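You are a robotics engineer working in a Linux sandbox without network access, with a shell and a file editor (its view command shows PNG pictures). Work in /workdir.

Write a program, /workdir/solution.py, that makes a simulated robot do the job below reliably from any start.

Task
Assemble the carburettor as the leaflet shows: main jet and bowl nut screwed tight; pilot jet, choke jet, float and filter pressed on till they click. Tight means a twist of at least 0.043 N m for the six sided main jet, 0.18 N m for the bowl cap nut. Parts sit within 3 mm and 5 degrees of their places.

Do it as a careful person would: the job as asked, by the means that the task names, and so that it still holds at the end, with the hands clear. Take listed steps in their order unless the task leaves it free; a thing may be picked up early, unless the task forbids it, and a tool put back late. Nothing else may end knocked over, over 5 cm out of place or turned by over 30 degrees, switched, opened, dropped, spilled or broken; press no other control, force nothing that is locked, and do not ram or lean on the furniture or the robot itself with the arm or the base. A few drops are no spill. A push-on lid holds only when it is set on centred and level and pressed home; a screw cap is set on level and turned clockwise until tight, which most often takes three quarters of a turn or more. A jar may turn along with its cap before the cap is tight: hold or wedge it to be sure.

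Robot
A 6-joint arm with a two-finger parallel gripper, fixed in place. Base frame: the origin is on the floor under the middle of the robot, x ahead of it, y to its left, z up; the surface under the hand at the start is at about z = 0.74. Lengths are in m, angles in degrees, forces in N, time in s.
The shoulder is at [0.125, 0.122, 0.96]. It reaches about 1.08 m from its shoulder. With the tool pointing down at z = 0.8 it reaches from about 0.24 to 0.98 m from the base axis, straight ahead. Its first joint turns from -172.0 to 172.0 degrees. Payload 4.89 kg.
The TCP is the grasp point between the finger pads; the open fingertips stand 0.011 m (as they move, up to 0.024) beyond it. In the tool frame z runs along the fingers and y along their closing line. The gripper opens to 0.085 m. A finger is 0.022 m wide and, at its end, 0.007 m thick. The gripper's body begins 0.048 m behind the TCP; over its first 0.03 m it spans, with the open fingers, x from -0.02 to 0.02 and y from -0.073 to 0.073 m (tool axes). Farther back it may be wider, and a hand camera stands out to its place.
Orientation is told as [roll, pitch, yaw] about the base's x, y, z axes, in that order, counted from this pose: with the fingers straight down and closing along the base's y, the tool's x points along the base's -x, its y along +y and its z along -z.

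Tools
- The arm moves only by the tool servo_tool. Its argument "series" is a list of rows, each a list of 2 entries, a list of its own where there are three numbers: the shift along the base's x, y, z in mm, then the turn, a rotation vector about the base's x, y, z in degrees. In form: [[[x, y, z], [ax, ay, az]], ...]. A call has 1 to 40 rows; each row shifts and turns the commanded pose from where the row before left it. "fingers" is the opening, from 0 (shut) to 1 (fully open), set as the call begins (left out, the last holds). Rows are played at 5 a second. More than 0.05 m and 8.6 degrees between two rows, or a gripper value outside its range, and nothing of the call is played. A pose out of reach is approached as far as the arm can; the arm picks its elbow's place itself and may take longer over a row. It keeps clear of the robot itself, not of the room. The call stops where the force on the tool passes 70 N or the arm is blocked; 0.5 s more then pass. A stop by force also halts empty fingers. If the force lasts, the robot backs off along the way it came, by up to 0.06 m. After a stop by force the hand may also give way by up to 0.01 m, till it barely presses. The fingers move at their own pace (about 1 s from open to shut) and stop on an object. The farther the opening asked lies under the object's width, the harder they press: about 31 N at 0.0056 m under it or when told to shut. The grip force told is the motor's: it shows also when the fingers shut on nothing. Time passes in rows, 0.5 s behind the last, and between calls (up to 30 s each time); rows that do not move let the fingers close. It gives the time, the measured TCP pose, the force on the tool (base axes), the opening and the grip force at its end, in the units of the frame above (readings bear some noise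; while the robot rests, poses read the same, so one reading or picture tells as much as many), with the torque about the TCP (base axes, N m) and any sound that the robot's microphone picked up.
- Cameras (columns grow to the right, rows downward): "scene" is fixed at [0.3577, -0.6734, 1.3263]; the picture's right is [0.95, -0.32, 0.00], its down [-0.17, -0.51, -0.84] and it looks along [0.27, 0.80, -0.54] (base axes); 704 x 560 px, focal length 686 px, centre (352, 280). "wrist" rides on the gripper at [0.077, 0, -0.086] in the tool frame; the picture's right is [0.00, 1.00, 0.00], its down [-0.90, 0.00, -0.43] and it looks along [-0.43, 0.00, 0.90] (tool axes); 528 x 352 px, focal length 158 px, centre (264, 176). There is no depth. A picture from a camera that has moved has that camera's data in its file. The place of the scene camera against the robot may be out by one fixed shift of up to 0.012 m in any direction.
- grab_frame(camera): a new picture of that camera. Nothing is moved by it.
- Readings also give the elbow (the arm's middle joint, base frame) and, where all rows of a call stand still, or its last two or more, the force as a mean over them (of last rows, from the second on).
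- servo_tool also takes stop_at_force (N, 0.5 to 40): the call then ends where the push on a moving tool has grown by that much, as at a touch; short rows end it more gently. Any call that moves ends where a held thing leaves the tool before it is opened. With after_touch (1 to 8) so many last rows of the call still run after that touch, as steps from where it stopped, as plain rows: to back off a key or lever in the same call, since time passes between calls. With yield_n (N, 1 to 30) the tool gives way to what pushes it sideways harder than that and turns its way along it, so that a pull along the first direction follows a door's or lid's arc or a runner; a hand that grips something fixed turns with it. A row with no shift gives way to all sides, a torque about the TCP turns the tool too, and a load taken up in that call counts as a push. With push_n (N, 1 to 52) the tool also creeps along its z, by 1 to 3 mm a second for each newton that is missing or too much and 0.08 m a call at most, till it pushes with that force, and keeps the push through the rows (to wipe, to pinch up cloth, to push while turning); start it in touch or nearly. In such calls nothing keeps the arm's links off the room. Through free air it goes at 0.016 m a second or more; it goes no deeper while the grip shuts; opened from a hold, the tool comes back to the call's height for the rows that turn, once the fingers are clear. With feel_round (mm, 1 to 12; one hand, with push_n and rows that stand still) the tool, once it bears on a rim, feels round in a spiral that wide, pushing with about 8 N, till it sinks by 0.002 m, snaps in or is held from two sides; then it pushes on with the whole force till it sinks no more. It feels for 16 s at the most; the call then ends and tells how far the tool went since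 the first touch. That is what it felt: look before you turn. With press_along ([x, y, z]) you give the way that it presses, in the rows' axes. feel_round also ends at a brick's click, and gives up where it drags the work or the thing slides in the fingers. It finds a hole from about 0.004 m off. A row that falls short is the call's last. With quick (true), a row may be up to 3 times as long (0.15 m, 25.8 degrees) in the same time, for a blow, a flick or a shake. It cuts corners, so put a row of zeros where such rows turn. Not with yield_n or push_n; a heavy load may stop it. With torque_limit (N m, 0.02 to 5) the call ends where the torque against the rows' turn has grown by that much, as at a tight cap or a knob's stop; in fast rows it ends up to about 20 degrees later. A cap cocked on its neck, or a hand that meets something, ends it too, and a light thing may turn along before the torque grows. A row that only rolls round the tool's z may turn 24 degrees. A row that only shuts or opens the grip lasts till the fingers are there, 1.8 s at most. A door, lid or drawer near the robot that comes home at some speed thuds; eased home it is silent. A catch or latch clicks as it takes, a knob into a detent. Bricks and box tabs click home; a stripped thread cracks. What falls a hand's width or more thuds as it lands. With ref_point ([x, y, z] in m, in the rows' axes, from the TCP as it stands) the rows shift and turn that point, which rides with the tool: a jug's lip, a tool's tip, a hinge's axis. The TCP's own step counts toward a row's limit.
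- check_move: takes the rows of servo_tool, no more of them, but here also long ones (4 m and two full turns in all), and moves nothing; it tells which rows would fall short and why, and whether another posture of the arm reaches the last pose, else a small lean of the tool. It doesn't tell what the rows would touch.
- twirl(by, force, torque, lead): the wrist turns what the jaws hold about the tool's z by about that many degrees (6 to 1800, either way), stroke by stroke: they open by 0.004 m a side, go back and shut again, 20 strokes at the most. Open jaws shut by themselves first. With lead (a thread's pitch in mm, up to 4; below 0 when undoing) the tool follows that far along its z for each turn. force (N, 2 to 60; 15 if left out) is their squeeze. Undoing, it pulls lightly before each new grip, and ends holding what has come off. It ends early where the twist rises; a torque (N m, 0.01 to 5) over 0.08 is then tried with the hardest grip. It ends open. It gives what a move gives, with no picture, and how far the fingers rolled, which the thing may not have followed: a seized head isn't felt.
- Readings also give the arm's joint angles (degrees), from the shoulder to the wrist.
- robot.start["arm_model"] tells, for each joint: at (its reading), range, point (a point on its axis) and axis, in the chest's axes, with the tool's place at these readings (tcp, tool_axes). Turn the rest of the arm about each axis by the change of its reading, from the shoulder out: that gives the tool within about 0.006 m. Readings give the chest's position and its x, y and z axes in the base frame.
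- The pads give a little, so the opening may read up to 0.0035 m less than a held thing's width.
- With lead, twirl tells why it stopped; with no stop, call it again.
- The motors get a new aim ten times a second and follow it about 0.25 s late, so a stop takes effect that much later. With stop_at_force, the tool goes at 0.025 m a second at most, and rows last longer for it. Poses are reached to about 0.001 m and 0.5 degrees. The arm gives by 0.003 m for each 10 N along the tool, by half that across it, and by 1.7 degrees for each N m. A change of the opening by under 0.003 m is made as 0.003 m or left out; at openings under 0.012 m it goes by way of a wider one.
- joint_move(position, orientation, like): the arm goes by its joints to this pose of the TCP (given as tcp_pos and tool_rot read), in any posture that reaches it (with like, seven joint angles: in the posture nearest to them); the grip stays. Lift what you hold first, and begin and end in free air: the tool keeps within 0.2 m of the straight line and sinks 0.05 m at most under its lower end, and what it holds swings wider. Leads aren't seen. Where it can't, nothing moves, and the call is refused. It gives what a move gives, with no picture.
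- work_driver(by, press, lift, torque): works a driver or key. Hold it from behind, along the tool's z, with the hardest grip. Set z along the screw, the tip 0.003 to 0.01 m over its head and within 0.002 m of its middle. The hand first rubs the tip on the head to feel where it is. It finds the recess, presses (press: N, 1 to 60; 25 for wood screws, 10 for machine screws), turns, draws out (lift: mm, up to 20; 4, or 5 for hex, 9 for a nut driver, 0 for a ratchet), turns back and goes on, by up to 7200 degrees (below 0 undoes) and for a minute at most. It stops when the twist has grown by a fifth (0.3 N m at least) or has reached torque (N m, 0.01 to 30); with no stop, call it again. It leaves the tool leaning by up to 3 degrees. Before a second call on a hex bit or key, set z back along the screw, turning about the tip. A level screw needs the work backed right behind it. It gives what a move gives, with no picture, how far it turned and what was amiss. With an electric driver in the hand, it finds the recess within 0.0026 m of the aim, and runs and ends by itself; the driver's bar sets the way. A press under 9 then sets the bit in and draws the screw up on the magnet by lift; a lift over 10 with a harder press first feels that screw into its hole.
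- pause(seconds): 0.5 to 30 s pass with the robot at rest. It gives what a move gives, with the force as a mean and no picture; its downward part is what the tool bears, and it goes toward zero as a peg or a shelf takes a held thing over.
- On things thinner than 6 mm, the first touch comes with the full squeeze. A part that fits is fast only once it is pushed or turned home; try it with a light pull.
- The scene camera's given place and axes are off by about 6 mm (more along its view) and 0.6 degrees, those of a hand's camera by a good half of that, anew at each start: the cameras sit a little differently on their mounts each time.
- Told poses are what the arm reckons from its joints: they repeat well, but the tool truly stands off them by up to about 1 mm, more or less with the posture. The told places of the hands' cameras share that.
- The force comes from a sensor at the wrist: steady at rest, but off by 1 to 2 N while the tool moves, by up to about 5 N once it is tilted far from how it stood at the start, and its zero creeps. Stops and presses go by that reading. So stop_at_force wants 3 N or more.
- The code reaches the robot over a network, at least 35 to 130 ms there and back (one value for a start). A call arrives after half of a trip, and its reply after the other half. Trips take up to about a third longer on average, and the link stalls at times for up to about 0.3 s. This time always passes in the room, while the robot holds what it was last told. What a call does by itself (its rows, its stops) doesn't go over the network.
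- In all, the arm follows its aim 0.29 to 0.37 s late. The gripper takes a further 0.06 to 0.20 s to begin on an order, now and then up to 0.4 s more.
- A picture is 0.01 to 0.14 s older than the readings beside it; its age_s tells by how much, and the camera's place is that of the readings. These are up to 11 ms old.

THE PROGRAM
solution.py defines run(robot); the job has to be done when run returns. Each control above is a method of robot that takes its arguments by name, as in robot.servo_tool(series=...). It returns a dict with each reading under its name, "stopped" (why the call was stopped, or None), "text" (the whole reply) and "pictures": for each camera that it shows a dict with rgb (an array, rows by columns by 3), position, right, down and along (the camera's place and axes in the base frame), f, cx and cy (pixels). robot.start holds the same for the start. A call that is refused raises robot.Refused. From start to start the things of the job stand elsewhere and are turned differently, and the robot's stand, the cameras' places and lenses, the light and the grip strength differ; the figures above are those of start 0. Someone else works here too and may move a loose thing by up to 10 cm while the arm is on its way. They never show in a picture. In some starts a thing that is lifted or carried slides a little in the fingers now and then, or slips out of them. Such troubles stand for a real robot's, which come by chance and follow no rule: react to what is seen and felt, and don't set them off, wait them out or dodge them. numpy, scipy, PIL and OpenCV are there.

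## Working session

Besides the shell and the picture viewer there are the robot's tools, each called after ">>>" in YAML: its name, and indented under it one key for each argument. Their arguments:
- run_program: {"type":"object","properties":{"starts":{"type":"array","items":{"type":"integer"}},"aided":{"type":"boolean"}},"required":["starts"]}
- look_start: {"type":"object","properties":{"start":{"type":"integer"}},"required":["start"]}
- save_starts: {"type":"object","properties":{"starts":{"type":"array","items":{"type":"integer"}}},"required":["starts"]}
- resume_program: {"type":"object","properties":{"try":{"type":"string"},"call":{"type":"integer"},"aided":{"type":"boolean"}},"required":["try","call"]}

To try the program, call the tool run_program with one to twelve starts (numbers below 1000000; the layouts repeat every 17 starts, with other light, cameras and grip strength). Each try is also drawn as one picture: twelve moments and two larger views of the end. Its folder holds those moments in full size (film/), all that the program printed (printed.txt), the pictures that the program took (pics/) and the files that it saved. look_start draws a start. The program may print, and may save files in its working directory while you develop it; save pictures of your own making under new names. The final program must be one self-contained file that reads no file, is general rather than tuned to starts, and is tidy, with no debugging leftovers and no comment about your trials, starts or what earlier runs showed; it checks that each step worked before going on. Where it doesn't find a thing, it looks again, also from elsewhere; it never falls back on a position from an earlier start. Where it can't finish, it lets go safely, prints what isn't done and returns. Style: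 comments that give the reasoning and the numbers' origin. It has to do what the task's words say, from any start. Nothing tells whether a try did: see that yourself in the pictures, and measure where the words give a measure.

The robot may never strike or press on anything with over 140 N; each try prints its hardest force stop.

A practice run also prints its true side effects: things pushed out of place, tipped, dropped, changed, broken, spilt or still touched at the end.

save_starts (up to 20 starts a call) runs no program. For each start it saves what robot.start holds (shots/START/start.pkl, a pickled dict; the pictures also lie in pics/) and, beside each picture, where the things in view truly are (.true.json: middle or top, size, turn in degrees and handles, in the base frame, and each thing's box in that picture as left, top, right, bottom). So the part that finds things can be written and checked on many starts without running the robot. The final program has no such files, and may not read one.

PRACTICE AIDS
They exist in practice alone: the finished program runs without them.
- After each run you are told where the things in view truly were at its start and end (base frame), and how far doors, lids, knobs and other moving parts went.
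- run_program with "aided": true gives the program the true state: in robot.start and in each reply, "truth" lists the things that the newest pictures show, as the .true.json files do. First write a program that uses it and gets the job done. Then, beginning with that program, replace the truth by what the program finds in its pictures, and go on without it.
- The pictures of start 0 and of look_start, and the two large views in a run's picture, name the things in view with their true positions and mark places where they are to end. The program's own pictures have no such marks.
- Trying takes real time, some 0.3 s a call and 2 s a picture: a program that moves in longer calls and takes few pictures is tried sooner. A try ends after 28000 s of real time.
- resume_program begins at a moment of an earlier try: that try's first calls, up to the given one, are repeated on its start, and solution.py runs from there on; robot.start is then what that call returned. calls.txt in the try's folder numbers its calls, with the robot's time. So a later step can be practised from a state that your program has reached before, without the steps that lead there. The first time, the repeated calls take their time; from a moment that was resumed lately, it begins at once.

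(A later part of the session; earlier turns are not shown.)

```bash
cd /workdir && cat src/i_job.py
```

```text
# ---------------------------------------------------------------------------
# The job.
# ---------------------------------------------------------------------------

TOUCH = 4.0    # N; the least push that stands clear of the force sensor's errors
PATIENCE = 12  # mishaps that one part may have; a search of the whole bench in vain counts as five

# First opening beyond the part's width, step (mm) and the squeeze that is enough (N): the gasket is
# a frail frame, and a hard squeeze flips the washer on edge.
LIGHT_GRIPS = {'gasket': (0.5, 0.25, 1.5), 'washer': (-1.5, 0.7, 6)}

# Parts whose place is checked by sight. The others are felt with the fingertips.
SEEN = ('float', 'gasket', 'bowl', 'washer')

# The seal that goes on before a part: lying askew, it keeps that part from going home.
SEALS = {'bowl': 'gasket', 'nut': 'washer'}

# Parts that go into a bore or onto a spigot with little play, and could as well pass beside it.
SLIM = ('choke jet', 'pilot jet', 'needle', 'tube', 'filter')

# Offsets (mm) at which a part is offered to its seat, till it goes in.
# They lie along and across the pads; a part can slide along them, but not across.
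OFFSETS = sorted(((u, v) for u in np.arange(-3, 3.1) for v in (-1, 0, 1)), key=lambda o: o[0] ** 2 + 3 * o[1] ** 2)[:11]


class Job:
    """The steps of the work, and what is known of the part whose turn it is."""

    def __init__(self, robot):
        self.arm = Arm(robot)
        self.world = World(self.arm)
        self.held = None       # (name, tool pose in the part's frame, width)
        self.last_seen = None  # where the part in work left the fingers
        self.way_out = None    # where the hand came from, while it is down at a part
        self.views = None      # pictures that have just shown where it is
        self.seated = None     # its seat, once it is let go or has slipped out there
        self.homes = {}        # where the thin parts were set out
        self.clicks = 0        # how many were heard before its turn
        self.askew = 0         # how often it has been seen to lie askew in its seat

    # -- Handling ------------------------------------------------------------

    def carry(self, goal):
        """Brings the tool to the goal with room for the held part."""
        name, G, _ = self.held
        self.world.travel(goal, apply(inv(G), SHAPES[name].corners))
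        self.check_grip()

    def check_grip(self):
        """On nothing, the fingers either shut or, if told to stop short, lose their squeeze."""
        if self.arm.reply['grasp_force'] < 0.6 or self.arm.width < self.held[2] - 3:
            raise Slipped('it slipped out of the fingers')

    def close_on(self, name, width):
        """Shuts the fingers: hard on what bears it, step by step on the two thin parts."""
        arm = self.arm
        if name not in LIGHT_GRIPS:
            arm.grip(0)
        else:
            # The squeeze grows by 6 N a millimetre. The fingers ignore steps under 3 mm,
            # so each trial begins from a wider opening.
            first, step, force = LIGHT_GRIPS[name]
            for opening in np.arange(width + first, width - 5, -step):
                arm.grip(width + 6)
                if arm.grip(opening)['grasp_force'] >= force:
                    break
        log('grip', name, arm.width, arm.reply['grasp_force'])  # DEV

    def pick(self, name, views, G, width, pose, opening, aside=(0, 0), square=True):
        """Takes the part, which these views have shown at this pose, by the grasp G, and lifts it.

        With `square`, it has to be as wide in the fingers as the grasp says.
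        """
        arm, world, shape = self.arm, self.world, SHAPES[name]
        arm.opening = opening
        world.failed.append(pose @ G)  # till it has worked
        world.travel(shift(*aside, CLEAR) @ pose @ G)
        # A last look, as someone may have moved the part meanwhile.
        view, others = world.look(), world.others(name)
        score = likeness([view], shape, pose, others)
        log('last look', name, score, world.told(name))  # DEV
        if score is not None and score < 0.15:
            raise Trouble('it was moved')
        pose = refine(views + [view], shape, pose, (1, 1, 0, 0, 0, 2), (1, 0, 0), others)
        T = pose @ G
        # Where the pads come within 2 mm of what the part lies on, they feel for it: that tells
        # the part's height better than the pictures do.
        spare = apply(T, box(*hand_boxes(opening)[0, :6]))[:, 2].min() - underside(name, pose)
        feel = -1 < spare < 2
        self.way_out = shift(*aside, CLEAR) @ T
        arm.settle(self.way_out)
        if not arm.move(raised(T, 6), step=5, stop_at_force=TOUCH):
            arm.settle(raised(T, 6))
            touched = arm.lower(T[2, 3] - feel * (spare + 3), TOUCH, 1.5)
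            if feel and touched and abs(arm.pose[2, 3] - T[2, 3] + spare) < 2:
                log('felt', arm.pose[2, 3] - T[2, 3] + spare)  # DEV
                pose = raised(pose, arm.pose[2, 3] - T[2, 3] + spare)
        log('at part', inv(G) @ inv(pose) @ arm.pose, arm.reply['stopped'])  # DEV
        if arm.pose[2, 3] - T[2, 3] > 2:
            raise Trouble('the fingers met something above it')
        world.origins.setdefault(name, world.foot(name))
        self.close_on(name, width)
        if arm.reply['grasp_force'] < 1.5 or arm.width < 3 or square and abs(arm.width - width) > 1 + 0.12 * width:
            world.misses.append(world.foot(name))
            arm.grip(opening)
            raise Trouble('the fingers did not close on it')
        # The fingers centre and square the part, but leave it where it was along the pads.
        slide = (inv(arm.pose) @ pose @ G)[:3, 3]
        self.held = name, G @ shift(-slide[0], 0, -slide[2]), arm.width
        del world.poses[name]
        arm.aim = arm.pose
        arm.move(raised(arm.aim, 6), self.way_out, step=8)
        self.way_out = None
        self.check_grip()
        world.failed.pop()
        world.look(); log('lifted', world.told(name, arm.pose @ inv(self.held[1])))  # DEV

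    def let_go(self, spare):
        """Opens by no more than `spare`, as other things may stand near, and draws the fingers out."""
        self.arm.grip(min(self.held[2] + spare, FULL_OPENING))
        self.held = None
        self.arm.move(raised(self.arm.aim, 25), step=10)

    def lay_down(self, pose):
        """Lowers the held part till it touches, quickly at first, and leaves it there."""
        name, G, _ = self.held
        T = pose @ G
        self.carry(raised(T, CLEAR))
        self.arm.lower(T[2, 3] + 8, TOUCH, 5) or self.arm.lower(T[2, 3] - 4, 3, 1.5)
        log('laid', name, self.arm.pose[2, 3] - T[2, 3])  # DEV
        self.let_go(8)
        self.world.poses[name] = pose
        self.world.used.append(self.world.foot(name))

    def places(self, name, G, width, near, rests):
        """Poses on free bench in which a part that is held so can be laid, the roomiest first."""
        room = self.world.room(name)
        # The thin parts are best laid back on their ribs.
        if name in self.homes:
            yield from (way[1] for way in ways_to_pick(name, self.homes[name], G, width, room)[:1] if way[0] > 1)
        for spot, (rest, period) in product(self.world.free_spots(name, near), rests):
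            for yaw in range(0, max(period, 1), 30):
                ways = ways_to_pick(name, shift(*spot) @ turn(z=yaw) @ rest, G, width, room)
                if ways and ways[0][0] > 2.5:
                    yield ways[0][1]

    def detour(self, planner, pose, plan):
        """A way to pick the part up, and a place to lay it from which it is easier to take."""
        first = None
        for k, (pick, rest) in enumerate(planner.moves(pose)[:60]):
            for place in islice(self.places(planner.name, *pick[:2], pose[:3, 3], [rest]), 24):
                if planner.eases(place, plan[0] + 0.7 if plan else 0):
                    return pick, place
                first = first or (pick, place)
            if first and k > 8:
                break
        # With no way to take it as it lies, any move is worth a try.
        return None if plan else first

    def push_out(self, name, T, way):
        """Pushes a part that no grasp reaches along with one finger."""
        arm, world = self.arm, self.world
        world.failed.append(T)
        arm.opening = FULL_OPENING
        world.travel(raised(T, 20))
        arm.settle(raised(T, 12))
        arm.lower(T[2, 3] - 1, TOUCH, 1.5)
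        log('nudge down', name, inv(T) @ arm.pose, arm.reply['stopped'])  # DEV
        if arm.pose[2, 3] < T[2, 3] + 3:
            arm.move(shift(*way) @ arm.aim, step=1.5, stop_at_force=8)
            world.poses[name] = shift(*way) @ world.poses[name]
        log('drawn', name, inv(T) @ arm.pose, arm.force, arm.reply['stopped'])  # DEV
        arm.move(raised(arm.aim, 25), step=10)

    def take(self, name):
        """Picks the part up so that it can go to its seat, laying it elsewhere first if need be.

        Returns the seat's pose in the body's frame, and the height over it at which to let go.
        """
        world = self.world
        for _ in range(6):
            views = self.views or world.locate(name, self.last_seen)
            self.views, self.last_seen, pose = None, None, world.poses[name]
            if name in SET_OUT_AT and underside(name, pose) > world.table + SET_OUT_AT[name][0] - 2:
                self.homes.setdefault(name, pose)
            planner = Planner(name, world.body, world.room(name))
            plan = planner.direct(pose)
            log('plan', name, inv(world.body) @ pose, plan and (round(plan[0], 1), plan[1]), world.told(name))  # DEV
            detour = self.detour(planner, pose, plan) if plan is None or plan[0] < Planner.EASY else None
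            if detour:
                log('detour', detour[1])  # DEV
                self.pick(name, views, *detour[0], square=False)
                self.lay_down(detour[1])
            elif plan:
                _, _, pick, seat, height = plan
                self.pick(name, views, *pick)
                return inv(world.body) @ seat, height
            elif nudge := planner.nudge(pose):
                self.push_out(name, *nudge)
            else:
                world.misses.append(world.foot(name))
                break
        raise Trouble('the hand has no room to take it')

    # -- Fitting -------------------------------------------------------------

    def offer(self, name, seat, height):
        """Brings the held part into its seat, as deep as it goes under a light push."""
        arm, world, fit = self.arm, self.world, FITS[name]
        G = self.held[1]
        self.carry(raised(world.body @ seat @ G, fit.entry + 6))
        # The arm's told poses are off by up to 1 mm, with its posture: so the body is seen anew from here.
        view, part = world.look(), arm.pose @ inv(G)
        body = refine([view], SHAPES['body'], world.body, (1, 1, 0.3, 0, 0, 0.2), (1, 0, 0),
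                      world.others('body') + [(SHAPES[name], part)])
        log('hover', name, 'body', inv(world.body) @ body, world.told(name, part))  # DEV
        T, clear = body @ seat @ G, fit.entry + 3
        for u, v in OFFSETS:
            aside = np.cross(u * T[:3, 1], (0, 0, 1)) + v * T[:3, 1]
            arm.point(shift(*aside + (0, 0, clear)) @ T, inv(G)[:3, 3])
            log('aimed', inv(body @ seat) @ arm.pose @ inv(G))  # DEV
            arm.lower(T[2, 3] + height - 0.5, fit.push, 1.2)
            self.check_grip()
            depth = arm.pose[2, 3] - T[2, 3]
            log('offer', name, u, v, inv(body @ seat) @ arm.pose @ inv(G), arm.force, arm.reply['stopped'])  # DEV
            # A slim part may have swung aside in the fingers and passed outside: the long tube by a slide
            # on its way, the others only after a push on the rim.
            if depth < fit.inside and (name not in SLIM or name != 'tube' and (u, v) == (0, 0)):
                return body @ seat
            # A part that has slid down in the fingers seems to stand too high, though it's in its seat.
            if name in SLIM + ('main jet', 'float') and depth < fit.entry + 3:
                if self.hemmed_in(body[:3, 0] if name == 'float' else T[:3, 1]):
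                    return body @ seat
            if not fit.inside < depth < fit.entry + 3:
                break
            clear = max(clear, depth + 3)
            arm.move(raised(arm.aim, clear - depth), step=8)
        raise Blocked('it does not go into its place')

    def hemmed_in(self, way):
        """Whether the held part, lifted off what it stands on, meets a wall within 2.5 mm on both sides."""
        start = self.arm.aim
        lifted = raised(start, 1)
        self.arm.move(lifted)
        walled = all(self.arm.move(shift(*side * way) @ lifted, step=0.7, rest=2, stop_at_force=3)
                     for side in (2.5, -2.5))
        self.arm.move(lifted, *[start] * walled, rest=2)
        log('hemmed', walled)  # DEV
        return walled

    def push_till_click(self, lowest):
        """Pushes straight down, harder each time: a push fit takes 6 to 30 N. The arm gives by 1 mm for 3 N."""
        for force in (18, 26, 34):
            if self.arm.clicks == self.clicks:
                self.arm.lower(lowest - force / 3 - 2, force, 1)
                log('push', force, self.arm.pose[2, 3] - lowest, self.arm.clicks - self.clicks)  # DEV
        if self.arm.clicks == self.clicks:
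            raise Missing('it did not click')

    def feel_top(self, name, seat):
        """Touches the part's top with the shut fingertips. Returns how much higher it stands than it should."""
        arm, room = self.arm, self.world.room(name)
        top = SHAPES[name].corners[:, 2].max()
        T = max((seat @ grasps(0, top, along=along, spin=spin)[0][0]
                 for along in (0, -5, 5) for spin in range(0, 360, 15)),
                key=lambda T: min(room.from_above(T, 0, -1), 2) - 0.1 * norm((T - seat)[:2, 3])
                - 0.003 * abs(arm.posture(T)[1] - arm.posture(arm.aim)[1]))
        self.world.travel(raised(T, FITS[name].entry + 15))
        arm.grip(0)
        if not arm.lower(T[2, 3] + 8, TOUCH, 5):
            arm.settle(raised(T, 8))
            arm.lower(T[2, 3] - 4, TOUCH, 1.5)
        off = arm.pose[2, 3] - T[2, 3]
        log('feel', name, off, arm.reply['stopped'])  # DEV
        if not -2.5 < off < FITS[name].entry:
            raise Missing('it is not felt in its place')
        return off

    def screw(self, name, seat):
        """Turns the part clockwise by its flats till the twist has twice in a row reached its mark."""
        arm, room = self.arm, self.world.room(name)
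        flats, tips, start, squeeze, torque, lead = THREADS[name]
        if self.held is None:
            self.feel_top(name, seat)
            arm.move(raised(arm.aim, 15), step=8)
            T = max((raised(seat @ S @ grasps(flats, tips, spin=90)[0][0], start) for S in turns(60)),
                    key=lambda T: min(room(T, flats + 8), 1) - 0.01 * abs(arm.posture(T)[1] + 30))
            arm.opening = flats + 8
            self.world.travel(raised(T, 20))
            arm.settle(raised(T, 10))
            if arm.lower(T[2, 3], TOUCH, 2):
                raise Trouble('the fingers do not fit round it')
        self.held, tight = None, 0
        # Both threads are about three turns long.
        for _ in range(5):
            reply = arm.read(arm.robot.twirl(by=480, force=squeeze, torque=torque, lead=lead))
            arm.aim, arm.opening = arm.pose, arm.width
            log('twirl', name, (inv(seat) @ arm.pose)[:3, 3] - (0, 0, fingertip(flats) + tips), reply.get('fingers rolled'), reply['stopped'])  # DEV
            stopped = 'rose to the torque' in (reply['stopped'] or '')
            tight = tight + 1 if stopped and (tight == 0 or reply['fingers rolled'] < 30) else int(stopped)
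            if tight == 2:
                break
        arm.move(raised(arm.aim, 25), step=10)
        if tight < 2:
            raise Trouble('it does not come tight')

    def inspect(self, name, seat):
        """Looks whether the part lies in its seat. If it lies askew, it is to be taken from there."""
        world, shape = self.world, SHAPES[name]
        world.poses[name] = seat
        views, others = world.look_at(apply(seat, shape.middle), (150, 185, 230)), world.others(name)
        del world.poses[name]
        # The gasket's frame is 4 mm wide: that far aside, its inner edge would pass for its outer one.
        asides = (0, -4, 4) if name == 'gasket' else (0,)
        poses = [refine(views, shape, seat @ shift(*start), (2, 2, 2, 4, 4, 3 * (name in SAME_AFTER)),
                        (3, 2, 1, 0), others) for start in product(asides, asides, (0, 3.5))]
        score, pose = world.weigh(name, [(likeness(views, shape, T, others) or 0, T) for T in poses], others)[0]
        if views and score < 0.3:
            free = leaning(views, name, [pose, raised(seat, 12)], world.table, others)
            free_score, free = world.weigh(name, [free], others)[0]
            log('  free', score, free_score, inv(seat) @ free)  # DEV
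            if free_score > max(score + 0.06, CONVINCING):
                score, pose = free_score, free
        off = norm(apply(pose, shape.corners) - apply(seat, shape.corners)).max()
        log('inspect', name, score, inv(seat) @ pose, off, world.told(name, seat), world.told(name, pose))  # DEV
        if score < 0.25:
            raise Missing('it is not seen in its place')
        # What misses its seat rides 4 mm too high or more, the gasket maybe with one corner only. The pictures
        # tell a height only to about 3 mm: so a pose near the seat has to fit them clearly better.
        askew = off > (2 if name == 'gasket' else 3) and score > (likeness(views, shape, seat, others) or 0) + 0.05
        # A float that has fallen into its forks is taken up again, to be pushed home in the grasp.
        if askew or name == 'float':
            world.poses[name], self.views = pose, views
            self.askew += 1
            raise Missing('it lies askew')

    def secure(self, name, seat):
        """Presses or screws home a part that stands in its seat, and checks that it is there."""
        if name in SEEN:
            return self.inspect(name, seat)
        if name in THREADS:
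            self.screw(name, seat)
        off = self.feel_top(name, seat)
        if name in ('choke jet', 'pilot jet', 'filter'):
            self.push_till_click(self.arm.pose[2, 3] - off)
        # The fingertips tell a height to about 1 mm. What stands higher gets a light push, and is tried again.
        elif off > 1.5:
            self.arm.lower(self.arm.pose[2, 3] - off, 10, 1.2)
            raise Trouble(f'it stood {off:.1f} mm too high')
        self.arm.move(raised(self.arm.aim, 25), step=10)

    def install(self, name):
        """One attempt at a part, from where it is to home."""
        if self.seated is None:
            seat, height = self.take(name)
            if name in SEALS and self.askew > 1:
                raise Blocked('something under it keeps it askew')
            seat = self.offer(name, seat, height)
            # These two may tip under a fingertip, so they are pushed home in the grasp.
            if name in ('float', 'filter'):
                self.push_till_click((seat @ self.held[1])[2, 3])
            # An upright hand stays round the nut, but lets it settle level on its thread.
            if name == 'nut' and self.held[1][2, 2] < -0.99:
                self.arm.grip(self.held[2] + 5)
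            else:
                self.let_go(5)
            self.seated = seat
        if name not in ('float', 'filter') or self.arm.clicks == self.clicks:
            self.secure(name, self.seated)
        log('done', name)  # DEV
        self.world.poses[name], self.seated = self.seated, None
        self.world.fitted.add(name)

    def recover(self, name, trouble):
        """Gets the hand empty and clear after a mishap."""
        arm, seat = self.arm, self.world.body @ FITS[name].seat
        arm.aim = arm.pose
        if isinstance(trouble, Missing):
            self.seated, self.last_seen = None, self.world.body[:3, 3]
        # One that has been in the hand and shows nowhere may sit in its seat after all.
        elif isinstance(trouble, Lost) and name in self.world.origins:
            self.seated = seat
        # So may one that lay askew there, once the fingers have touched it.
        elif self.askew and name in self.world.poses and norm((self.world.foot(name) - seat[:3, 3])[:2]) < 10:
            self.seated = seat
        if self.held and not isinstance(trouble, Slipped):
            with suppress(Slipped):
                self.put_aside()
        if self.held:
            G = self.held[1]
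            self.last_seen, self.held = self.world.foot(name, arm.pose @ inv(G)), None
            self.world.look(); log('SLIP', name, inv(self.world.body) @ arm.pose @ inv(G), self.world.told(name, arm.pose @ inv(G)))  # DEV
            # Over its seat, a part often falls right into it: so that is tried first.
            if norm((self.last_seen - seat[:3, 3])[:2]) < SHAPES[name].radius + 10:
                self.seated = seat
        # The robot may tell of the same slip once more as the hand moves off.
        with suppress(Slipped):
            arm.move(raised(arm.aim, 30) if self.way_out is None else self.way_out, step=10)
        self.way_out = None

    def put_aside(self):
        """Lays the held part on free bench or, with no way there, on what is under it."""
        arm, (name, G, width) = self.arm, self.held
        arm.move(raised(arm.aim, 20), step=8)
        for place in islice(self.places(name, G, width, arm.pose[:3, 3], RESTS[name]), 0, 20, 5):
            try:
                return self.lay_down(place)
            except Slipped:
                raise
            except Trouble:
                arm.move(raised(arm.aim, 20), step=8)
        arm.lower(self.world.table, TOUCH, 5)
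        self.last_seen = self.world.foot(name, arm.pose @ inv(G))
        self.let_go(8)

    def fit(self, name, patience=PATIENCE):
        """Works at a part till it is home or has had too many mishaps. Returns whether it is home.

        A part that was home before is checked anew.
        """
        world = self.world
        self.views = self.last_seen = None
        self.seated = world.poses.pop(name) if name in world.fitted else None
        world.fitted.discard(name)
        world.misses, world.failed, world.leniency = [], [], 0.0
        self.clicks, self.askew = self.arm.clicks, 0
        while patience > 0:
            try:
                self.install(name)
                return True
            except (Trouble, self.arm.robot.Refused) as trouble:
                print(f'{name}: {trouble}')
                log('TROUBLE', name, trouble)  # DEV
                patience -= 5 if isinstance(trouble, Lost) else 1
                self.recover(name, trouble)
                if isinstance(trouble, Blocked) and name in SEALS:
                    return self.fit(SEALS[name]) and self.fit(name, patience)
        return False

    def assemble(self):
        """Fits the parts in their order. Later ones cover earlier ones, so it ends at one that won't go in."""
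        self.world.survey()
        log('survey', {n: self.world.foot(n)[:2].round().tolist() for n in self.world.poses})  # DEV
        for name in PARTS:
            if not self.fit(name):
                if DEV.get('go on'): log('GIVEN UP', name); continue  # DEV
                return


def run(robot):
    """Does the job, and ends with the hand empty and 80 mm clear of the work."""
    job = Job(robot)
    DEV['job'] = job  # DEV
    try:
        job.assemble()
    except (Trouble, robot.Refused) as trouble:
        print(trouble)
    with suppress(Trouble, robot.Refused):
        if job.held:
            job.put_aside()
        job.arm.move(raised(job.arm.aim, 80), step=20)
    left = [name for name in PARTS if name not in job.world.fitted]
    print('Not fitted: ' + ', '.join(left) if left else 'The carburettor is assembled.')
```

```bash
cd /workdir && cat src/h_plan.py && cat src/c_arm.py && cat src/j_dev.py
```

```text
# ---------------------------------------------------------------------------
# How each part is held and where it goes.
# ---------------------------------------------------------------------------

def grasps(width, z, x=0.0, tilt=0.0, along=0.0, spin=0.0):
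    """A grasp with the camera on either side, as (tool pose in the part's frame, width).

    The fingers close along the part's y, after a spin about its axis. They come from its top,
    or tilted from there toward its x. The point `along` mm from the middle of the pads' tip
    edge is at (x, z) of the part.
    """
    G = turn(z=spin) @ shift(x, 0, z) @ turn(y=tilt) @ shift(-along, 0, fingertip(width)) @ DOWN
    return [(G, width), (G @ turn(z=180), width)]


def lying_grasps(width, z, depth):
    """Grasps of a lying part round the point z of its axis, reaching `depth` below the axis.

    They take it in the corner of the pads, with the hand tilted, so that the same tilt the
    other way stands it upright.
    """
    found = []
    for tilt in (45, 38, 52, 32, 62):
        slope = np.tan(np.radians(tilt))
        found += grasps(width, z + np.clip(depth * (slope - 1 / slope) / 2, -4, 4), -depth, tilt, -11)
    return found


def flat_grasps(width, spin=0):
    """Grasps of a thin, flat part by its edge.

    The pads' tips are bevelled by 2 mm, so upright they have to reach under the part. Where it lies
    flat on something, only their corners get hold of it.
    """
    return (grasps(width, -3, spin=spin) + grasps(width, 0, tilt=45, along=11, spin=spin)
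            + grasps(width, 0, tilt=32, along=11, spin=spin))


def pinches(name, pose):
    """Grasps from all sides that only serve to lay a part elsewhere, as (drawback, grasp, width).

    Pinched askew or off its middle, the part turns in the fingers: that is the drawback.
    """
    shape = SHAPES[name]
    skin, middle = apply(pose, np.vstack([SKINS[name], shape.points])), apply(pose, shape.middle)
    low, height = skin[:, 2].min(), np.ptp(skin[:, 2])
    lying = abs(pose[2, 2]) < 0.5
    axis = heading(pose[:3, 2] if lying else pose[:3, 0])
    square = 90 if lying else min(SAME_AFTER.get(name, 15), 90)
    for yaw in range(0, 360, 15):
        frame = shift(*middle[:2], low + 0.3 + 0.2 * max(height - 10, 0)) @ turn(z=axis + yaw)
        reach = apply(inv(frame), skin)[:, 0].max()
        askew = abs(wrap(yaw - 90, square)) / 45 + 0.3 * (lying and abs(wrap(yaw, 180)) > 45)
        for tilt, step in product((0, -25, 25, -45, 45), np.linspace(-1, 1, 7)):
            # The pads' lowest point, which is a corner if they are tilted, moves along the part.
            along = step * (min(reach, 11) if tilt else 0.5 * reach + 7)
            tips = frame @ shift(along) @ turn(y=tilt) @ shift(-11 * np.sign(tilt))
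            x, y, z = apply(inv(tips), skin).T
            covered, firm = y[(np.abs(x) < 11) & (z > 0)], (np.abs(x) < 9.5) & (z > 2.5)
            # The flat of the pads has to meet the part before their bevel does, and the palm must clear it.
            if firm.any() and np.ptp(y[firm]) > max(np.ptp(covered) - 0.3, 0.6 * np.ptp(y)) and z.max() < 58:
                width = np.ptp(covered)
                off = norm(apply(inv(tips), middle)[::2] - (x[firm].mean(), z[firm].mean())) / shape.radius
                if width < FULL_OPENING - 10:
                    G = inv(pose) @ tips @ shift(y=covered.min() + width / 2) @ grasps(width, 0)[0][0]
                    yield askew + off + 0.02 * abs(along) + 0.01 * abs(tilt), G, width


class Fit(NamedTuple):
    """A part's place in the body's frame and how to get it there. Heights count from the seat."""
    seat: np.ndarray  # its pose when it's home
    turn: int         # the step in which it may be turned about its axis there (360: one way only)
    entry: float      # from this height on it can touch the body
    inside: float     # at this height it's surely past the rim
    release: float    # the hand takes it at least this deep
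    push: float       # the force that takes it past the rim (N)
    grasps: list


# The heights follow from the sizes of the parts and their sockets. Loose fits are offered with the least
# push that the sensor can tell; close ones with enough to make their chamfers centre them.
FITS = {
    'choke jet': Fit(shift(-21, -13, 84.5), 15, 8.5, 4.8, 3.2, 10, lying_grasps(9.8, 15, 4.4) + grasps(9.8, 11)),
    'pilot jet': Fit(shift(-21, 13, 84.5), 15, 8.2, 4.8, 3.2, 10, lying_grasps(7.8, 15, 3.4) + grasps(7.8, 11)),
    'needle': Fit(shift(16, 0, 83.3), 15, 8.7, 6.2, 4.7, 3.5,
                  grasps(5, 10, along=-5) + grasps(5, 10, along=-7.5) + lying_grasps(5, 12.5, 2.1)),
    'tube': Fit(shift(0, 0, 92.4), 15, 25.6, 14, 10, 8, grasps(11, 23.5) + lying_grasps(11, 29, 5)),
    'main jet': Fit(shift(0, 0, 120.1), 15, 4.7, 4.2, 2.6, 5, lying_grasps(10.3, 9.5, 4) + grasps(9, 5, spin=90)),
    'float': Fit(shift(6.9, 0, 88.2) @ turn(z=-90), 360, 6, 2.4, 0, 6, grasps(46, 4, 1, spin=90)),
    'gasket': Fit(shift(0, 0, 80) @ turn(z=90), 180, 4, 3.2, 1, 3, flat_grasps(68) + flat_grasps(60.2, 90)),
    'bowl': Fit(shift(0, 0, 81.5) @ turn(z=90), 180, 52, 7, 0, 8,
                grasps(58.2, 12, spin=90) + grasps(66.4, 12) + grasps(58.2, 20, spin=90) + grasps(66.4, 20)),
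    'washer': Fit(shift(0, 0, 112.5), 15, 21, 4.9, 3.2, 3.5, flat_grasps(24.2)),
    'nut': Fit(shift(0, 0, 114), 15, 19, 13, 0, 6, grasps(22, 6, spin=90) + grasps(22, 12, spin=90)
               + grasps(25.4, 17, -9, 45, -11)),
    'filter': Fit(shift(26.1, -50.5, 73.8), 15, 11.7, 5, 0, 10, lying_grasps(22, 29, 9.5) + grasps(22, 25)),
}
# Width across the flats, height of the fingertips over the part's lower end, how much higher it stands
# when it's put on, the squeeze (N), the twist (N m: 1.4 times the least that is asked) and the pitch.
THREADS = {'main jet': (9, 6.3, 2.4, 20, 0.06, 0.8), 'nut': (22, 6, 3.8, 25, 0.25, 1.0)}


@cache
def turns(step):
    """All turns about z in steps of this angle."""
    return [turn(z=angle) for angle in range(0, 360, step)]


def usable(T, slant=0.2):
    """The fingers close about level, and the hand leans less than the 63 degrees at which it meets the table."""
    return abs(T[2, 1]) < slant and -T[2, 2] > 0.45


def rollovers(name, pose):
    """How often the part has to be rolled onto another side before one of its own grasps takes it to its seat."""
    return int(pose[2, 2] < -0.8) + int(pose[2, 2] < 0.5 and name in ('needle', 'float', 'bowl'))


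def can_lay(name, rest, G, width):
    """Whether a hand that holds the part so can lay it in this way on a bare table."""
    pad = box(*hand_boxes(width)[0, :6])
    return any(usable(T) and apply(T, pad)[:, 2].min() > -0.8
               for T in (rest @ S @ G for S in turns(SAME_AFTER.get(name, 15))))


def room_to_grasp(room, T, width, floor, spares=(10, 6), wanted=0.5, aside=(0, 0)):
    """The room on the way down to a part, and the opening that gives it."""
    best = -np.inf, None
    for spare in spares:
        # The gap between the fingers and the part counts as room too.
        least = min(room.from_above(T, (width, width + spare), wanted, floor, aside), spare / 2 - 0.5)
        if least > best[0]:
            best = least, width + spare
        if least > 2.5:
            break
    return best


def ways_to_pick(name, pose, G, width, room):
    """[(room, part pose, opening), ...] for a grasp, the best first. The poses differ by the part's symmetry."""
    ways = []
    for P in (pose @ S for S in turns(SAME_AFTER.get(name, 15))):
        # A part that isn't round has to be taken as it leans.
        if usable(P @ G, 0.45 if name in SAME_AFTER else 0.2):
            least, opening = room_to_grasp(room, P @ G, width, underside(name, pose))
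            # Of equal ones, that with the last joint nearest to the middle of its range is best.
            ways.append((least - 0.003 * abs(room.arm.posture(P @ G)[1]), P, opening))
    return sorted(ways, key=lambda way: -way[0])


def ways_to_fit(name, body, G, width, room):
    """[(room, seat pose, height over the seat at which to let go), ...] for a grasp, the best first."""
    fit, ways = FITS[name], []
    for S in (body @ fit.seat @ S for S in turns(fit.turn)):
        T = S @ G
        if usable(T):
            for height in sorted({0, fit.release / 2, fit.release}):
                least = min(room.from_above(raised(T, height), (width, width + 5), -1), 4)
                ways.append((least - 0.004 * abs(room.arm.posture(T)[1]) - 0.3 * height / fit.inside, S, height))
                if least > 1.5 or least < -8:
                    break
    return sorted(ways, key=lambda way: -way[0])


NUDGE = 9.0  # mm from the tower to where a part on the deck can be pinched


class Planner:
    """Chooses among a part's grasps by the room that the hand has where it lies and at its seat."""

    EASY = 1.0   # mm of room that are worth no detour

    def __init__(self, name, body, room):
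        self.name, self.body, self.room = name, body, room
        self.fittings = {}

    def picks(self, pose):
        """All ways to pick the part up, as (merit, (grasp, width, part pose, opening[, way in]))."""
        name = self.name
        for G, width in FITS[name].grasps:
            for least, P, opening in ways_to_pick(name, pose, G, width, self.room)[:1]:
                if least > 0:
                    yield min(least, 2.5), (G, width, P, opening)
        for drawback, G, width in pinches(name, pose) if name not in SET_OUT_AT else ():
            # Under the body's overhang, the fingers come in from outside, in the plane of their pads.
            out, side = (pose - self.body)[:3, 3], np.cross((pose @ G)[:3, 1], (0, 0, 1))[:2]
            for reach in (0, 30) if norm(out[:2]) < 90 and out[2] < 40 else (0,):
                aside = reach * np.sign(side @ out[:2]) * side
                least, opening = room_to_grasp(self.room, pose @ G, width, underside(name, pose),
                                               (10, 6, 4), -0.5, aside)
                if least > -0.5:
                    yield min(least, 2.6) - drawback - 0.01 * reach, (G, width, pose, opening, aside)

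    def moves(self, pose):
        """[(pick, way of resting), ...] to lay the part anew, those that leave the least to do first."""
        name, rests = self.name, RESTS[self.name]
        # A small part on its head is leant over by 60 degrees: let go, it topples.
        if pose[2, 2] < -0.8 and name not in ('float', 'bowl'):
            rests = rests + [(resting(name, x=120), 360), (resting(name, y=-120), 360)]
        moves = [(merit - 5 * rollovers(name, rest[0]), pick, rest) for merit, pick in self.picks(pose)
                 for rest in rests if can_lay(name, rest[0], *pick[:2])]
        return [move[1:] for move in sorted(moves, key=lambda move: -move[0])]

    def nudge(self, pose):
        """(tool pose, shift) by which one finger of the open hand pushes the part out into the open, or None."""
        skin = apply(pose, SKINS[self.name])
        low, clutter = skin[:, 2].min(), np.vstack(self.room.clouds)
        clutter = cKDTree(clutter[clutter[:, 2] > low + 2])
        # The six ways in which it comes most freely off what stands round it.
        ways = [(sum(min(clutter.query(skin + s * way)[0].min(), 3) for s in (0.15, 0.3, 0.5, 1)), way)
                for way in (NUDGE * S[:3, 0] for S in turns(15))]

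        def landing(tip):
            """How high the fingertip stands when its pad or the backing (on its +y side) bears on the part."""
            x, y, z = apply(inv(tip), skin).T
            return max(z[(np.abs(x) < 11) & (np.abs(y) < 3)].max(initial=0.7),
                       z[(np.abs(x) < 7.5) & (np.abs(y - 6) < 4)].max(initial=0) - 6)

        # The finger comes down behind the part, and has to catch it in the first half of its way.
        pushes = []
        for gap, way in sorted(ways, key=lambda f: -f[0])[:6]:
            middle = shift(*skin.mean(0)[:2], low) @ turn(z=heading(way))
            backs = np.arange(0, SHAPES[self.name].radius + 12, 1.5)
            for back, side, S in product(backs, range(-12, 13, 6), turns(30)):
                tip = middle @ shift(-back, side) @ S
                height = landing(tip)
                bite = landing(shift(*0.4 * way) @ tip) - height
                if bite > 0.7:
                    pushes.append((gap + min(bite, 3) - 0.1 * abs(side), raised(tip, height), way))
        for _, tip, way in sorted(pushes, key=lambda push: -push[0]):
            for G, width in grasps(FULL_OPENING, 0):
                T = tip @ shift(y=-width / 2 - 3.2) @ G
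                if all(self.room.from_above(shift(*s * way) @ T, width, -0.5, low) > -0.5 for s in (0, 0.3, 0.6)):
                    return T, way
        return None

    def direct(self, pose):
        """(room, grasp's number, pick, seat, height to let go) for the best way from the pose to the seat, or None."""
        plans = []
        for k, (G, width) in enumerate(FITS[self.name].grasps):
            picks = ways_to_pick(self.name, pose, G, width, self.room)
            if picks and picks[0][0] > 0:
                if k not in self.fittings:
                    self.fittings[k] = ways_to_fit(self.name, self.body, G, width, self.room)
                for room, seat, height in self.fittings[k][:1]:
                    # At the seat all is known to half a millimetre, and a graze only ends the push early.
                    if room > -1.5:
                        plans.append((min(picks[0][0], room + 3), k, (G, width, *picks[0][1:]), seat, height))
            if plans and plans[-1][0] > 1.9:
                break
        return max(plans, key=lambda plan: plan[0] - 0.05 * plan[1], default=None)

    def eases(self, place, wanted):
        """Whether the part can go on from this place: to its seat with the wanted room, or else rolled over again."""
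        left = rollovers(self.name, place)
        if left:
            return not wanted and any(rollovers(self.name, rest[0]) < left for _, rest in self.moves(place)[:1])
        # It won't lie there just as planned.
        nearly = (shift(*place[:3, 3] + (d, d, 0)) @ turn(z=2 * d) @ shift(*-place[:3, 3]) @ place for d in (0, -3, 3))
        return all((self.direct(T) or [0])[0] > wanted for T in nearly)


# ---------------------------------------------------------------------------
# The arm.
# ---------------------------------------------------------------------------

DOWN = np.diag([-1.0, 1.0, -1.0, 1.0])   # tool axes at roll, pitch, yaw = 0
FULL_OPENING = 85.0
ROW_SHIFT, ROW_TURN, ROWS = 45.0, 8.2, 40  # just under servo_tool's limits
STILL = [[0.0, 0.0, 0.0], [0.0, 0.0, 0.0]]


class Trouble(Exception):
    """A step didn't work out; the message says what was seen or felt."""


class Slipped(Trouble):
    """The held part has left the fingers."""


class Blocked(Trouble):
    """The held part doesn't go into its seat."""


class Missing(Trouble):
    """The part was let go at its seat, but isn't in it."""


class Lost(Trouble):
    """The part is nowhere to be seen."""


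def raised(T, by):
    return shift(z=by) @ T


def fingertip(opening):
    """How far the fingertips stand beyond the TCP: they swing on 57 mm links, from 11 mm open to 24 mm shut."""
    return np.sqrt(57.15 ** 2 - (opening / 2 - 6.3) ** 2) - 32.8


def lean_and_yaw(T):
    """Splits an orientation into a yaw about the vertical and a lean away from it."""
    axis = np.cross((0, 0, -1), T[:3, 2])
    lean = axis / max(norm(axis), 1e-9) * np.degrees(np.arctan2(norm(axis), -T[2, 2]))
    return lean, heading((turn(*-lean) @ T @ DOWN)[:3, 0])


class Arm:
    """Moves the tool by poses. `aim` is the commanded pose, `pose` the measured one."""

    def __init__(self, robot):
        self.robot = robot
        self.opening = FULL_OPENING
        self.clicks = 0
        self.read(robot.start)
        self.aim = self.pose
        model = robot.start['arm_model']
        chest = np.array(robot.start['chest position']) * 1000
        point, axis = chest + np.array(model['point']) * 1000, np.array(model['axis'])

        def across(a, b):
            return norm(np.cross(point[a] - point[b], axis[1]))

        self.base = point[0]
        self.upper_arm, self.forearm = across(1, 3), across(3, 4)
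        self.side_offset = (point[6] - point[0]) @ axis[1]
        self.wrist_link = (point[5] - point[6]) @ axis[5]
        self.hand_length = (chest + np.array(model['tcp']) * 1000 - point[5]) @ axis[6]

    def read(self, reply):
        """Takes over the readings of a reply, and counts the clicks that it tells of."""
        self.pose = shift(*np.array(reply['tcp_pos']) * 1000)
        self.pose[:3, :3] = (Rotation.from_euler('xyz', reply['tool_rot'], degrees=True).as_matrix()
                             @ DOWN[:3, :3])
        self.width = reply['gripper_width'] * 1000
        self.force = np.array(reply['contact_force'])
        self.clicks += 'snap' in str(reply.get('heard'))
        self.reply = reply
        return reply

    def posture(self, T):
        """First joint, last joint, stretch (0 to 1) and the wrist's centres for a tool pose."""
        wrist = T[:3, 3] - self.hand_length * T[:3, 2]
        out = wrist - self.base
        swing = heading(out) - np.degrees(np.arcsin(min(self.side_offset / norm(out[:2]), 1)))
        side = turn(z=swing)[:3, 1]
        link = np.cross(side, T[:3, 2])
        link /= norm(link)
        roll = np.degrees(np.arctan2(np.cross(link, T[:3, 0]) @ T[:3, 2], link @ T[:3, 0]))
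        knee = wrist + self.wrist_link * link
        forearm_end = knee - self.side_offset * side
        stretch = norm(forearm_end - self.base) / (self.upper_arm + self.forearm)
        return swing, roll, stretch, np.array([wrist, knee, forearm_end])

    def between(self, A, B, step=ROW_SHIFT):
        """Poses on the straight way from A to B, yawing round the way that the last joint allows."""
        (lean_a, yaw_a), (lean_b, yaw_b) = lean_and_yaw(A), lean_and_yaw(B)
        change = np.subtract(self.posture(B)[:2], self.posture(A)[:2])
        by_joints = change[0] - change[1]
        yaw = by_joints + wrap(yaw_b - yaw_a - by_joints)
        way, lean = B[:3, 3] - A[:3, 3], lean_b - lean_a
        n = int(max(norm(way) / step, (abs(yaw) + norm(lean)) / ROW_TURN)) + 1
        return [shift(*A[:3, 3] + s * way) @ turn(*lean_a + s * lean) @ turn(z=yaw_a + s * yaw) @ DOWN
                for s in np.arange(1, n + 1) / n]

    def rows(self, poses):
        """servo_tool's rows from the present aim through these poses."""
        return [[(B[:3, 3] - A[:3, 3]).tolist(), rotvec(B @ inv(A)).tolist()]
                for A, B in zip([self.aim] + poses, poses)]

    def servo(self, rows, **options):
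        return self.read(self.robot.servo_tool(series=rows, fingers=self.opening / FULL_OPENING, **options))

    def lag(self, T):
        """How much farther the tool is from T than its load explains, at twice the told give of 0.3 mm a newton."""
        return max(norm((T - self.pose)[:3, 3]), norm(rotvec(T @ inv(self.pose)))) - 0.6 * norm(self.force)

    def move(self, *stops, step=ROW_SHIFT, rest=1, **options):
        """Goes through the stops in straight lines. Returns why it was stopped, or None."""
        poses = []
        for A, B in zip((self.aim,) + stops, stops):
            poses += self.between(A, B, step)
        poses += [poses[-1]] * rest
        for i in range(0, len(poses), ROWS):
            part = poses[i:i + ROWS]
            stopped = self.servo(self.rows(part), **options)['stopped']
            # After a long swing, the arm may need a moment more. What is left then is rounding.
            late = not stopped and self.lag(part[-1]) > 2
            if late:
                stopped = self.servo([STILL] * 5)['stopped'] or self.lag(part[-1]) > 6 and 'the arm fell short'
                log('LAG', inv(part[-1]) @ self.pose, self.force, stopped)  # DEV
            self.aim = self.pose if stopped or late else part[-1]
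            if stopped and 'left the tool' in stopped:
                raise Slipped('it slipped out of the fingers')
            if stopped:
                return stopped
        return None

    def lower(self, z, force, step):
        """Goes straight down to the height z in steps of that length, or till it pushes with that force."""
        return self.move(raised(self.aim, z - self.aim[2, 3]), step=step, stop_at_force=force)

    def grip(self, opening):
        self.opening = opening
        return self.servo([STILL])

    def settle(self, T):
        """Takes out what the pose is off by. The arm's aim goes in steps of 1 mm and 0.5 degrees,
        so half a step is left, or half its diagonal."""
        for left in (0.55, 0.55, 0.72, 0.72):
            self.aim = self.pose
            if np.abs(T - self.pose)[:3, 3].max() < left and norm(rotvec(T @ inv(self.pose))) < 1.1 * left:
                break
            self.move(T, rest=2)
        self.aim = self.pose

    def point(self, T, tip):
        """Settles at T, then leans the tool by up to 1.5 degrees till the tip (a point in the tool's
        frame) stands over its place to 0.2 mm: finer than a shift can do."""
        self.settle(T)
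        for _ in range(3):
            lever = self.pose[:3, :3] @ tip
            miss = (apply(T, tip) - apply(self.pose, tip)) * (1, 1, 0)
            lean = np.degrees(np.cross(lever * (0, 0, 1), miss)) / lever[2] ** 2
            if norm(miss) < 0.2 or norm(lean) < 0.3 or norm(rotvec(turn(*lean) @ self.pose @ inv(T))) > 1.5:
                break
            self.move(shift(*self.aim[:3, 3]) @ turn(*lean) @ shift(*-self.aim[:3, 3]) @ self.aim, rest=2)


DEV = {}  # DEV
TRUE_NAMES = {'needle': 'float needle', 'tube': 'emulsion tube', 'gasket': 'bowl gasket', 'bowl': 'drilled float bowl', 'washer': 'fibre washer', 'main jet': 'six sided main jet', 'float': 'twin float', 'nut': 'bowl cap nut', 'filter': 'fuel filter'}  # DEV
def _show(a):  # DEV
    if isinstance(a, np.ndarray) and a.shape == (4, 4): return '<%s|%s>' % (_show(a[:3, 3]), _show(rotvec(a)))  # DEV
    if isinstance(a, np.ndarray): return ','.join('%.1f' % x for x in a.ravel())  # DEV
    if isinstance(a, (float, np.floating)): return '%.2f' % a  # DEV
    if isinstance(a, str) and a.startswith('stopped in'): return a.split(':')[1][:22]  # DEV
    return str(a)  # DEV
def log(*a):  # DEV
    if 'job' in DEV: open('log.txt', 'a').write('%4.0f p%d ' % (DEV['job'].arm.reply['time'], DEV.get('pics', 0)) + ' '.join(map(_show, a)) + '\n')  # DEV
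def _told(self, name, pose=None):  # DEV
    pose = self.poses[name] if pose is None else pose  # DEV
    tr = DEV.get('truth') or []  # DEV
    for t in tr['things'] if isinstance(tr, dict) else tr:  # DEV
        if t['name'] == TRUE_NAMES.get(name, name): return 'TRUE ' + _show(np.array(t['centre']) * 1000 - apply(pose, SHAPES[name].middle)) + ' tilt %s' % t['tilt']  # DEV
    return ''  # DEV
World.told = _told  # DEV
def _look(self):  # DEV
    import pickle  # DEV
    r = self.arm.robot.grab_frame(camera='wrist'); DEV['truth'] = r.get('truth'); DEV['pics'] = DEV.get('pics', 0) + 1  # DEV
    job = DEV['job']; p = dict(r['pictures']['wrist']); p['rgb'] = cv2.imencode('.png', np.asarray(p['rgb']))[1]  # DEV
    pickle.dump(dict(time=self.arm.reply['time'], pic=p, hand=(self.arm.pose, self.arm.width), held=job.held, poses=self.poses, fitted=self.fitted, corr=self.camera.correction, bench=self.bench, origins=self.origins, truth=r.get('truth')), open('looks.pkl', 'ab'))  # DEV
    return View(r['pictures']['wrist'], self.camera, (self.arm.pose, self.arm.width))  # DEV
World.look = _look  # DEV
_run = run  # DEV
def run(robot):  # DEV
    if robot.start['time'] < 1: return _run(robot)  # DEV
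    import pickle  # DEV
    name = open('/workdir/dev/resume.txt').read().split()[0]  # DEV
    robot.start['arm_model'] = pickle.load(open('/workdir/shots/%d/start.pkl' % (int(name.split('start')[1]) % 17), 'rb'))['arm_model']  # DEV
    f, L = open('/workdir/runs/%s/looks.pkl' % name, 'rb'), []  # DEV
    try:  # DEV
        while True: L.append(pickle.load(f))  # DEV
    except EOFError: pass  # DEV
    if 'time' not in L[0]:  # DEV
        for d, t in zip(L, [float(l.split()[1]) for l in open('/workdir/runs/%s/calls.txt' % name) if 'grab_frame' in l]): d['time'] = t  # DEV
    d = ([d for d in L if d['time'] <= robot.start['time'] + 0.5] or L[:1])[-1]  # DEV
    def survey(w):  # DEV
        w.poses, w.fitted, w.camera.correction, w.bench, w.table = d['poses'], d['fitted'], d['corr'], d['bench'], d['bench'][0]  # DEV
        w.arm.opening = w.arm.width  # DEV
        w.first_views = [View(dict(x['pic'], rgb=cv2.imdecode(x['pic']['rgb'], 1)), w.camera, x['hand']) for x in L[:15]]; w.origins = d.get('origins', {})  # DEV
        if 'experiment' in globals(): experiment(DEV['job'])  # DEV
    World.survey = survey  # DEV
    def assemble(job):  # DEV
        job.world.survey()  # DEV
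        for n in PARTS:  # DEV
            if n not in job.world.fitted and not job.fit(n): return  # DEV
    Job.assemble = assemble  # DEV
    _run(robot)  # DEV
def say(job, *a):  # DEV
    r = job.arm.reply; print(' '.join(map(_show, a)), 'w%.1f g%.0f F%s' % (job.arm.width, r['grasp_force'], _show(job.arm.force)), _show(r['stopped'] or ''), r.get('heard') or '')  # DEV
def true_of(job, name):  # DEV
    job.world.look(); tr = DEV.get('truth') or []  # DEV
    return next((t for t in (tr['things'] if isinstance(tr, dict) else tr) if t['name'] == TRUE_NAMES.get(name, name)), None)  # DEV
```

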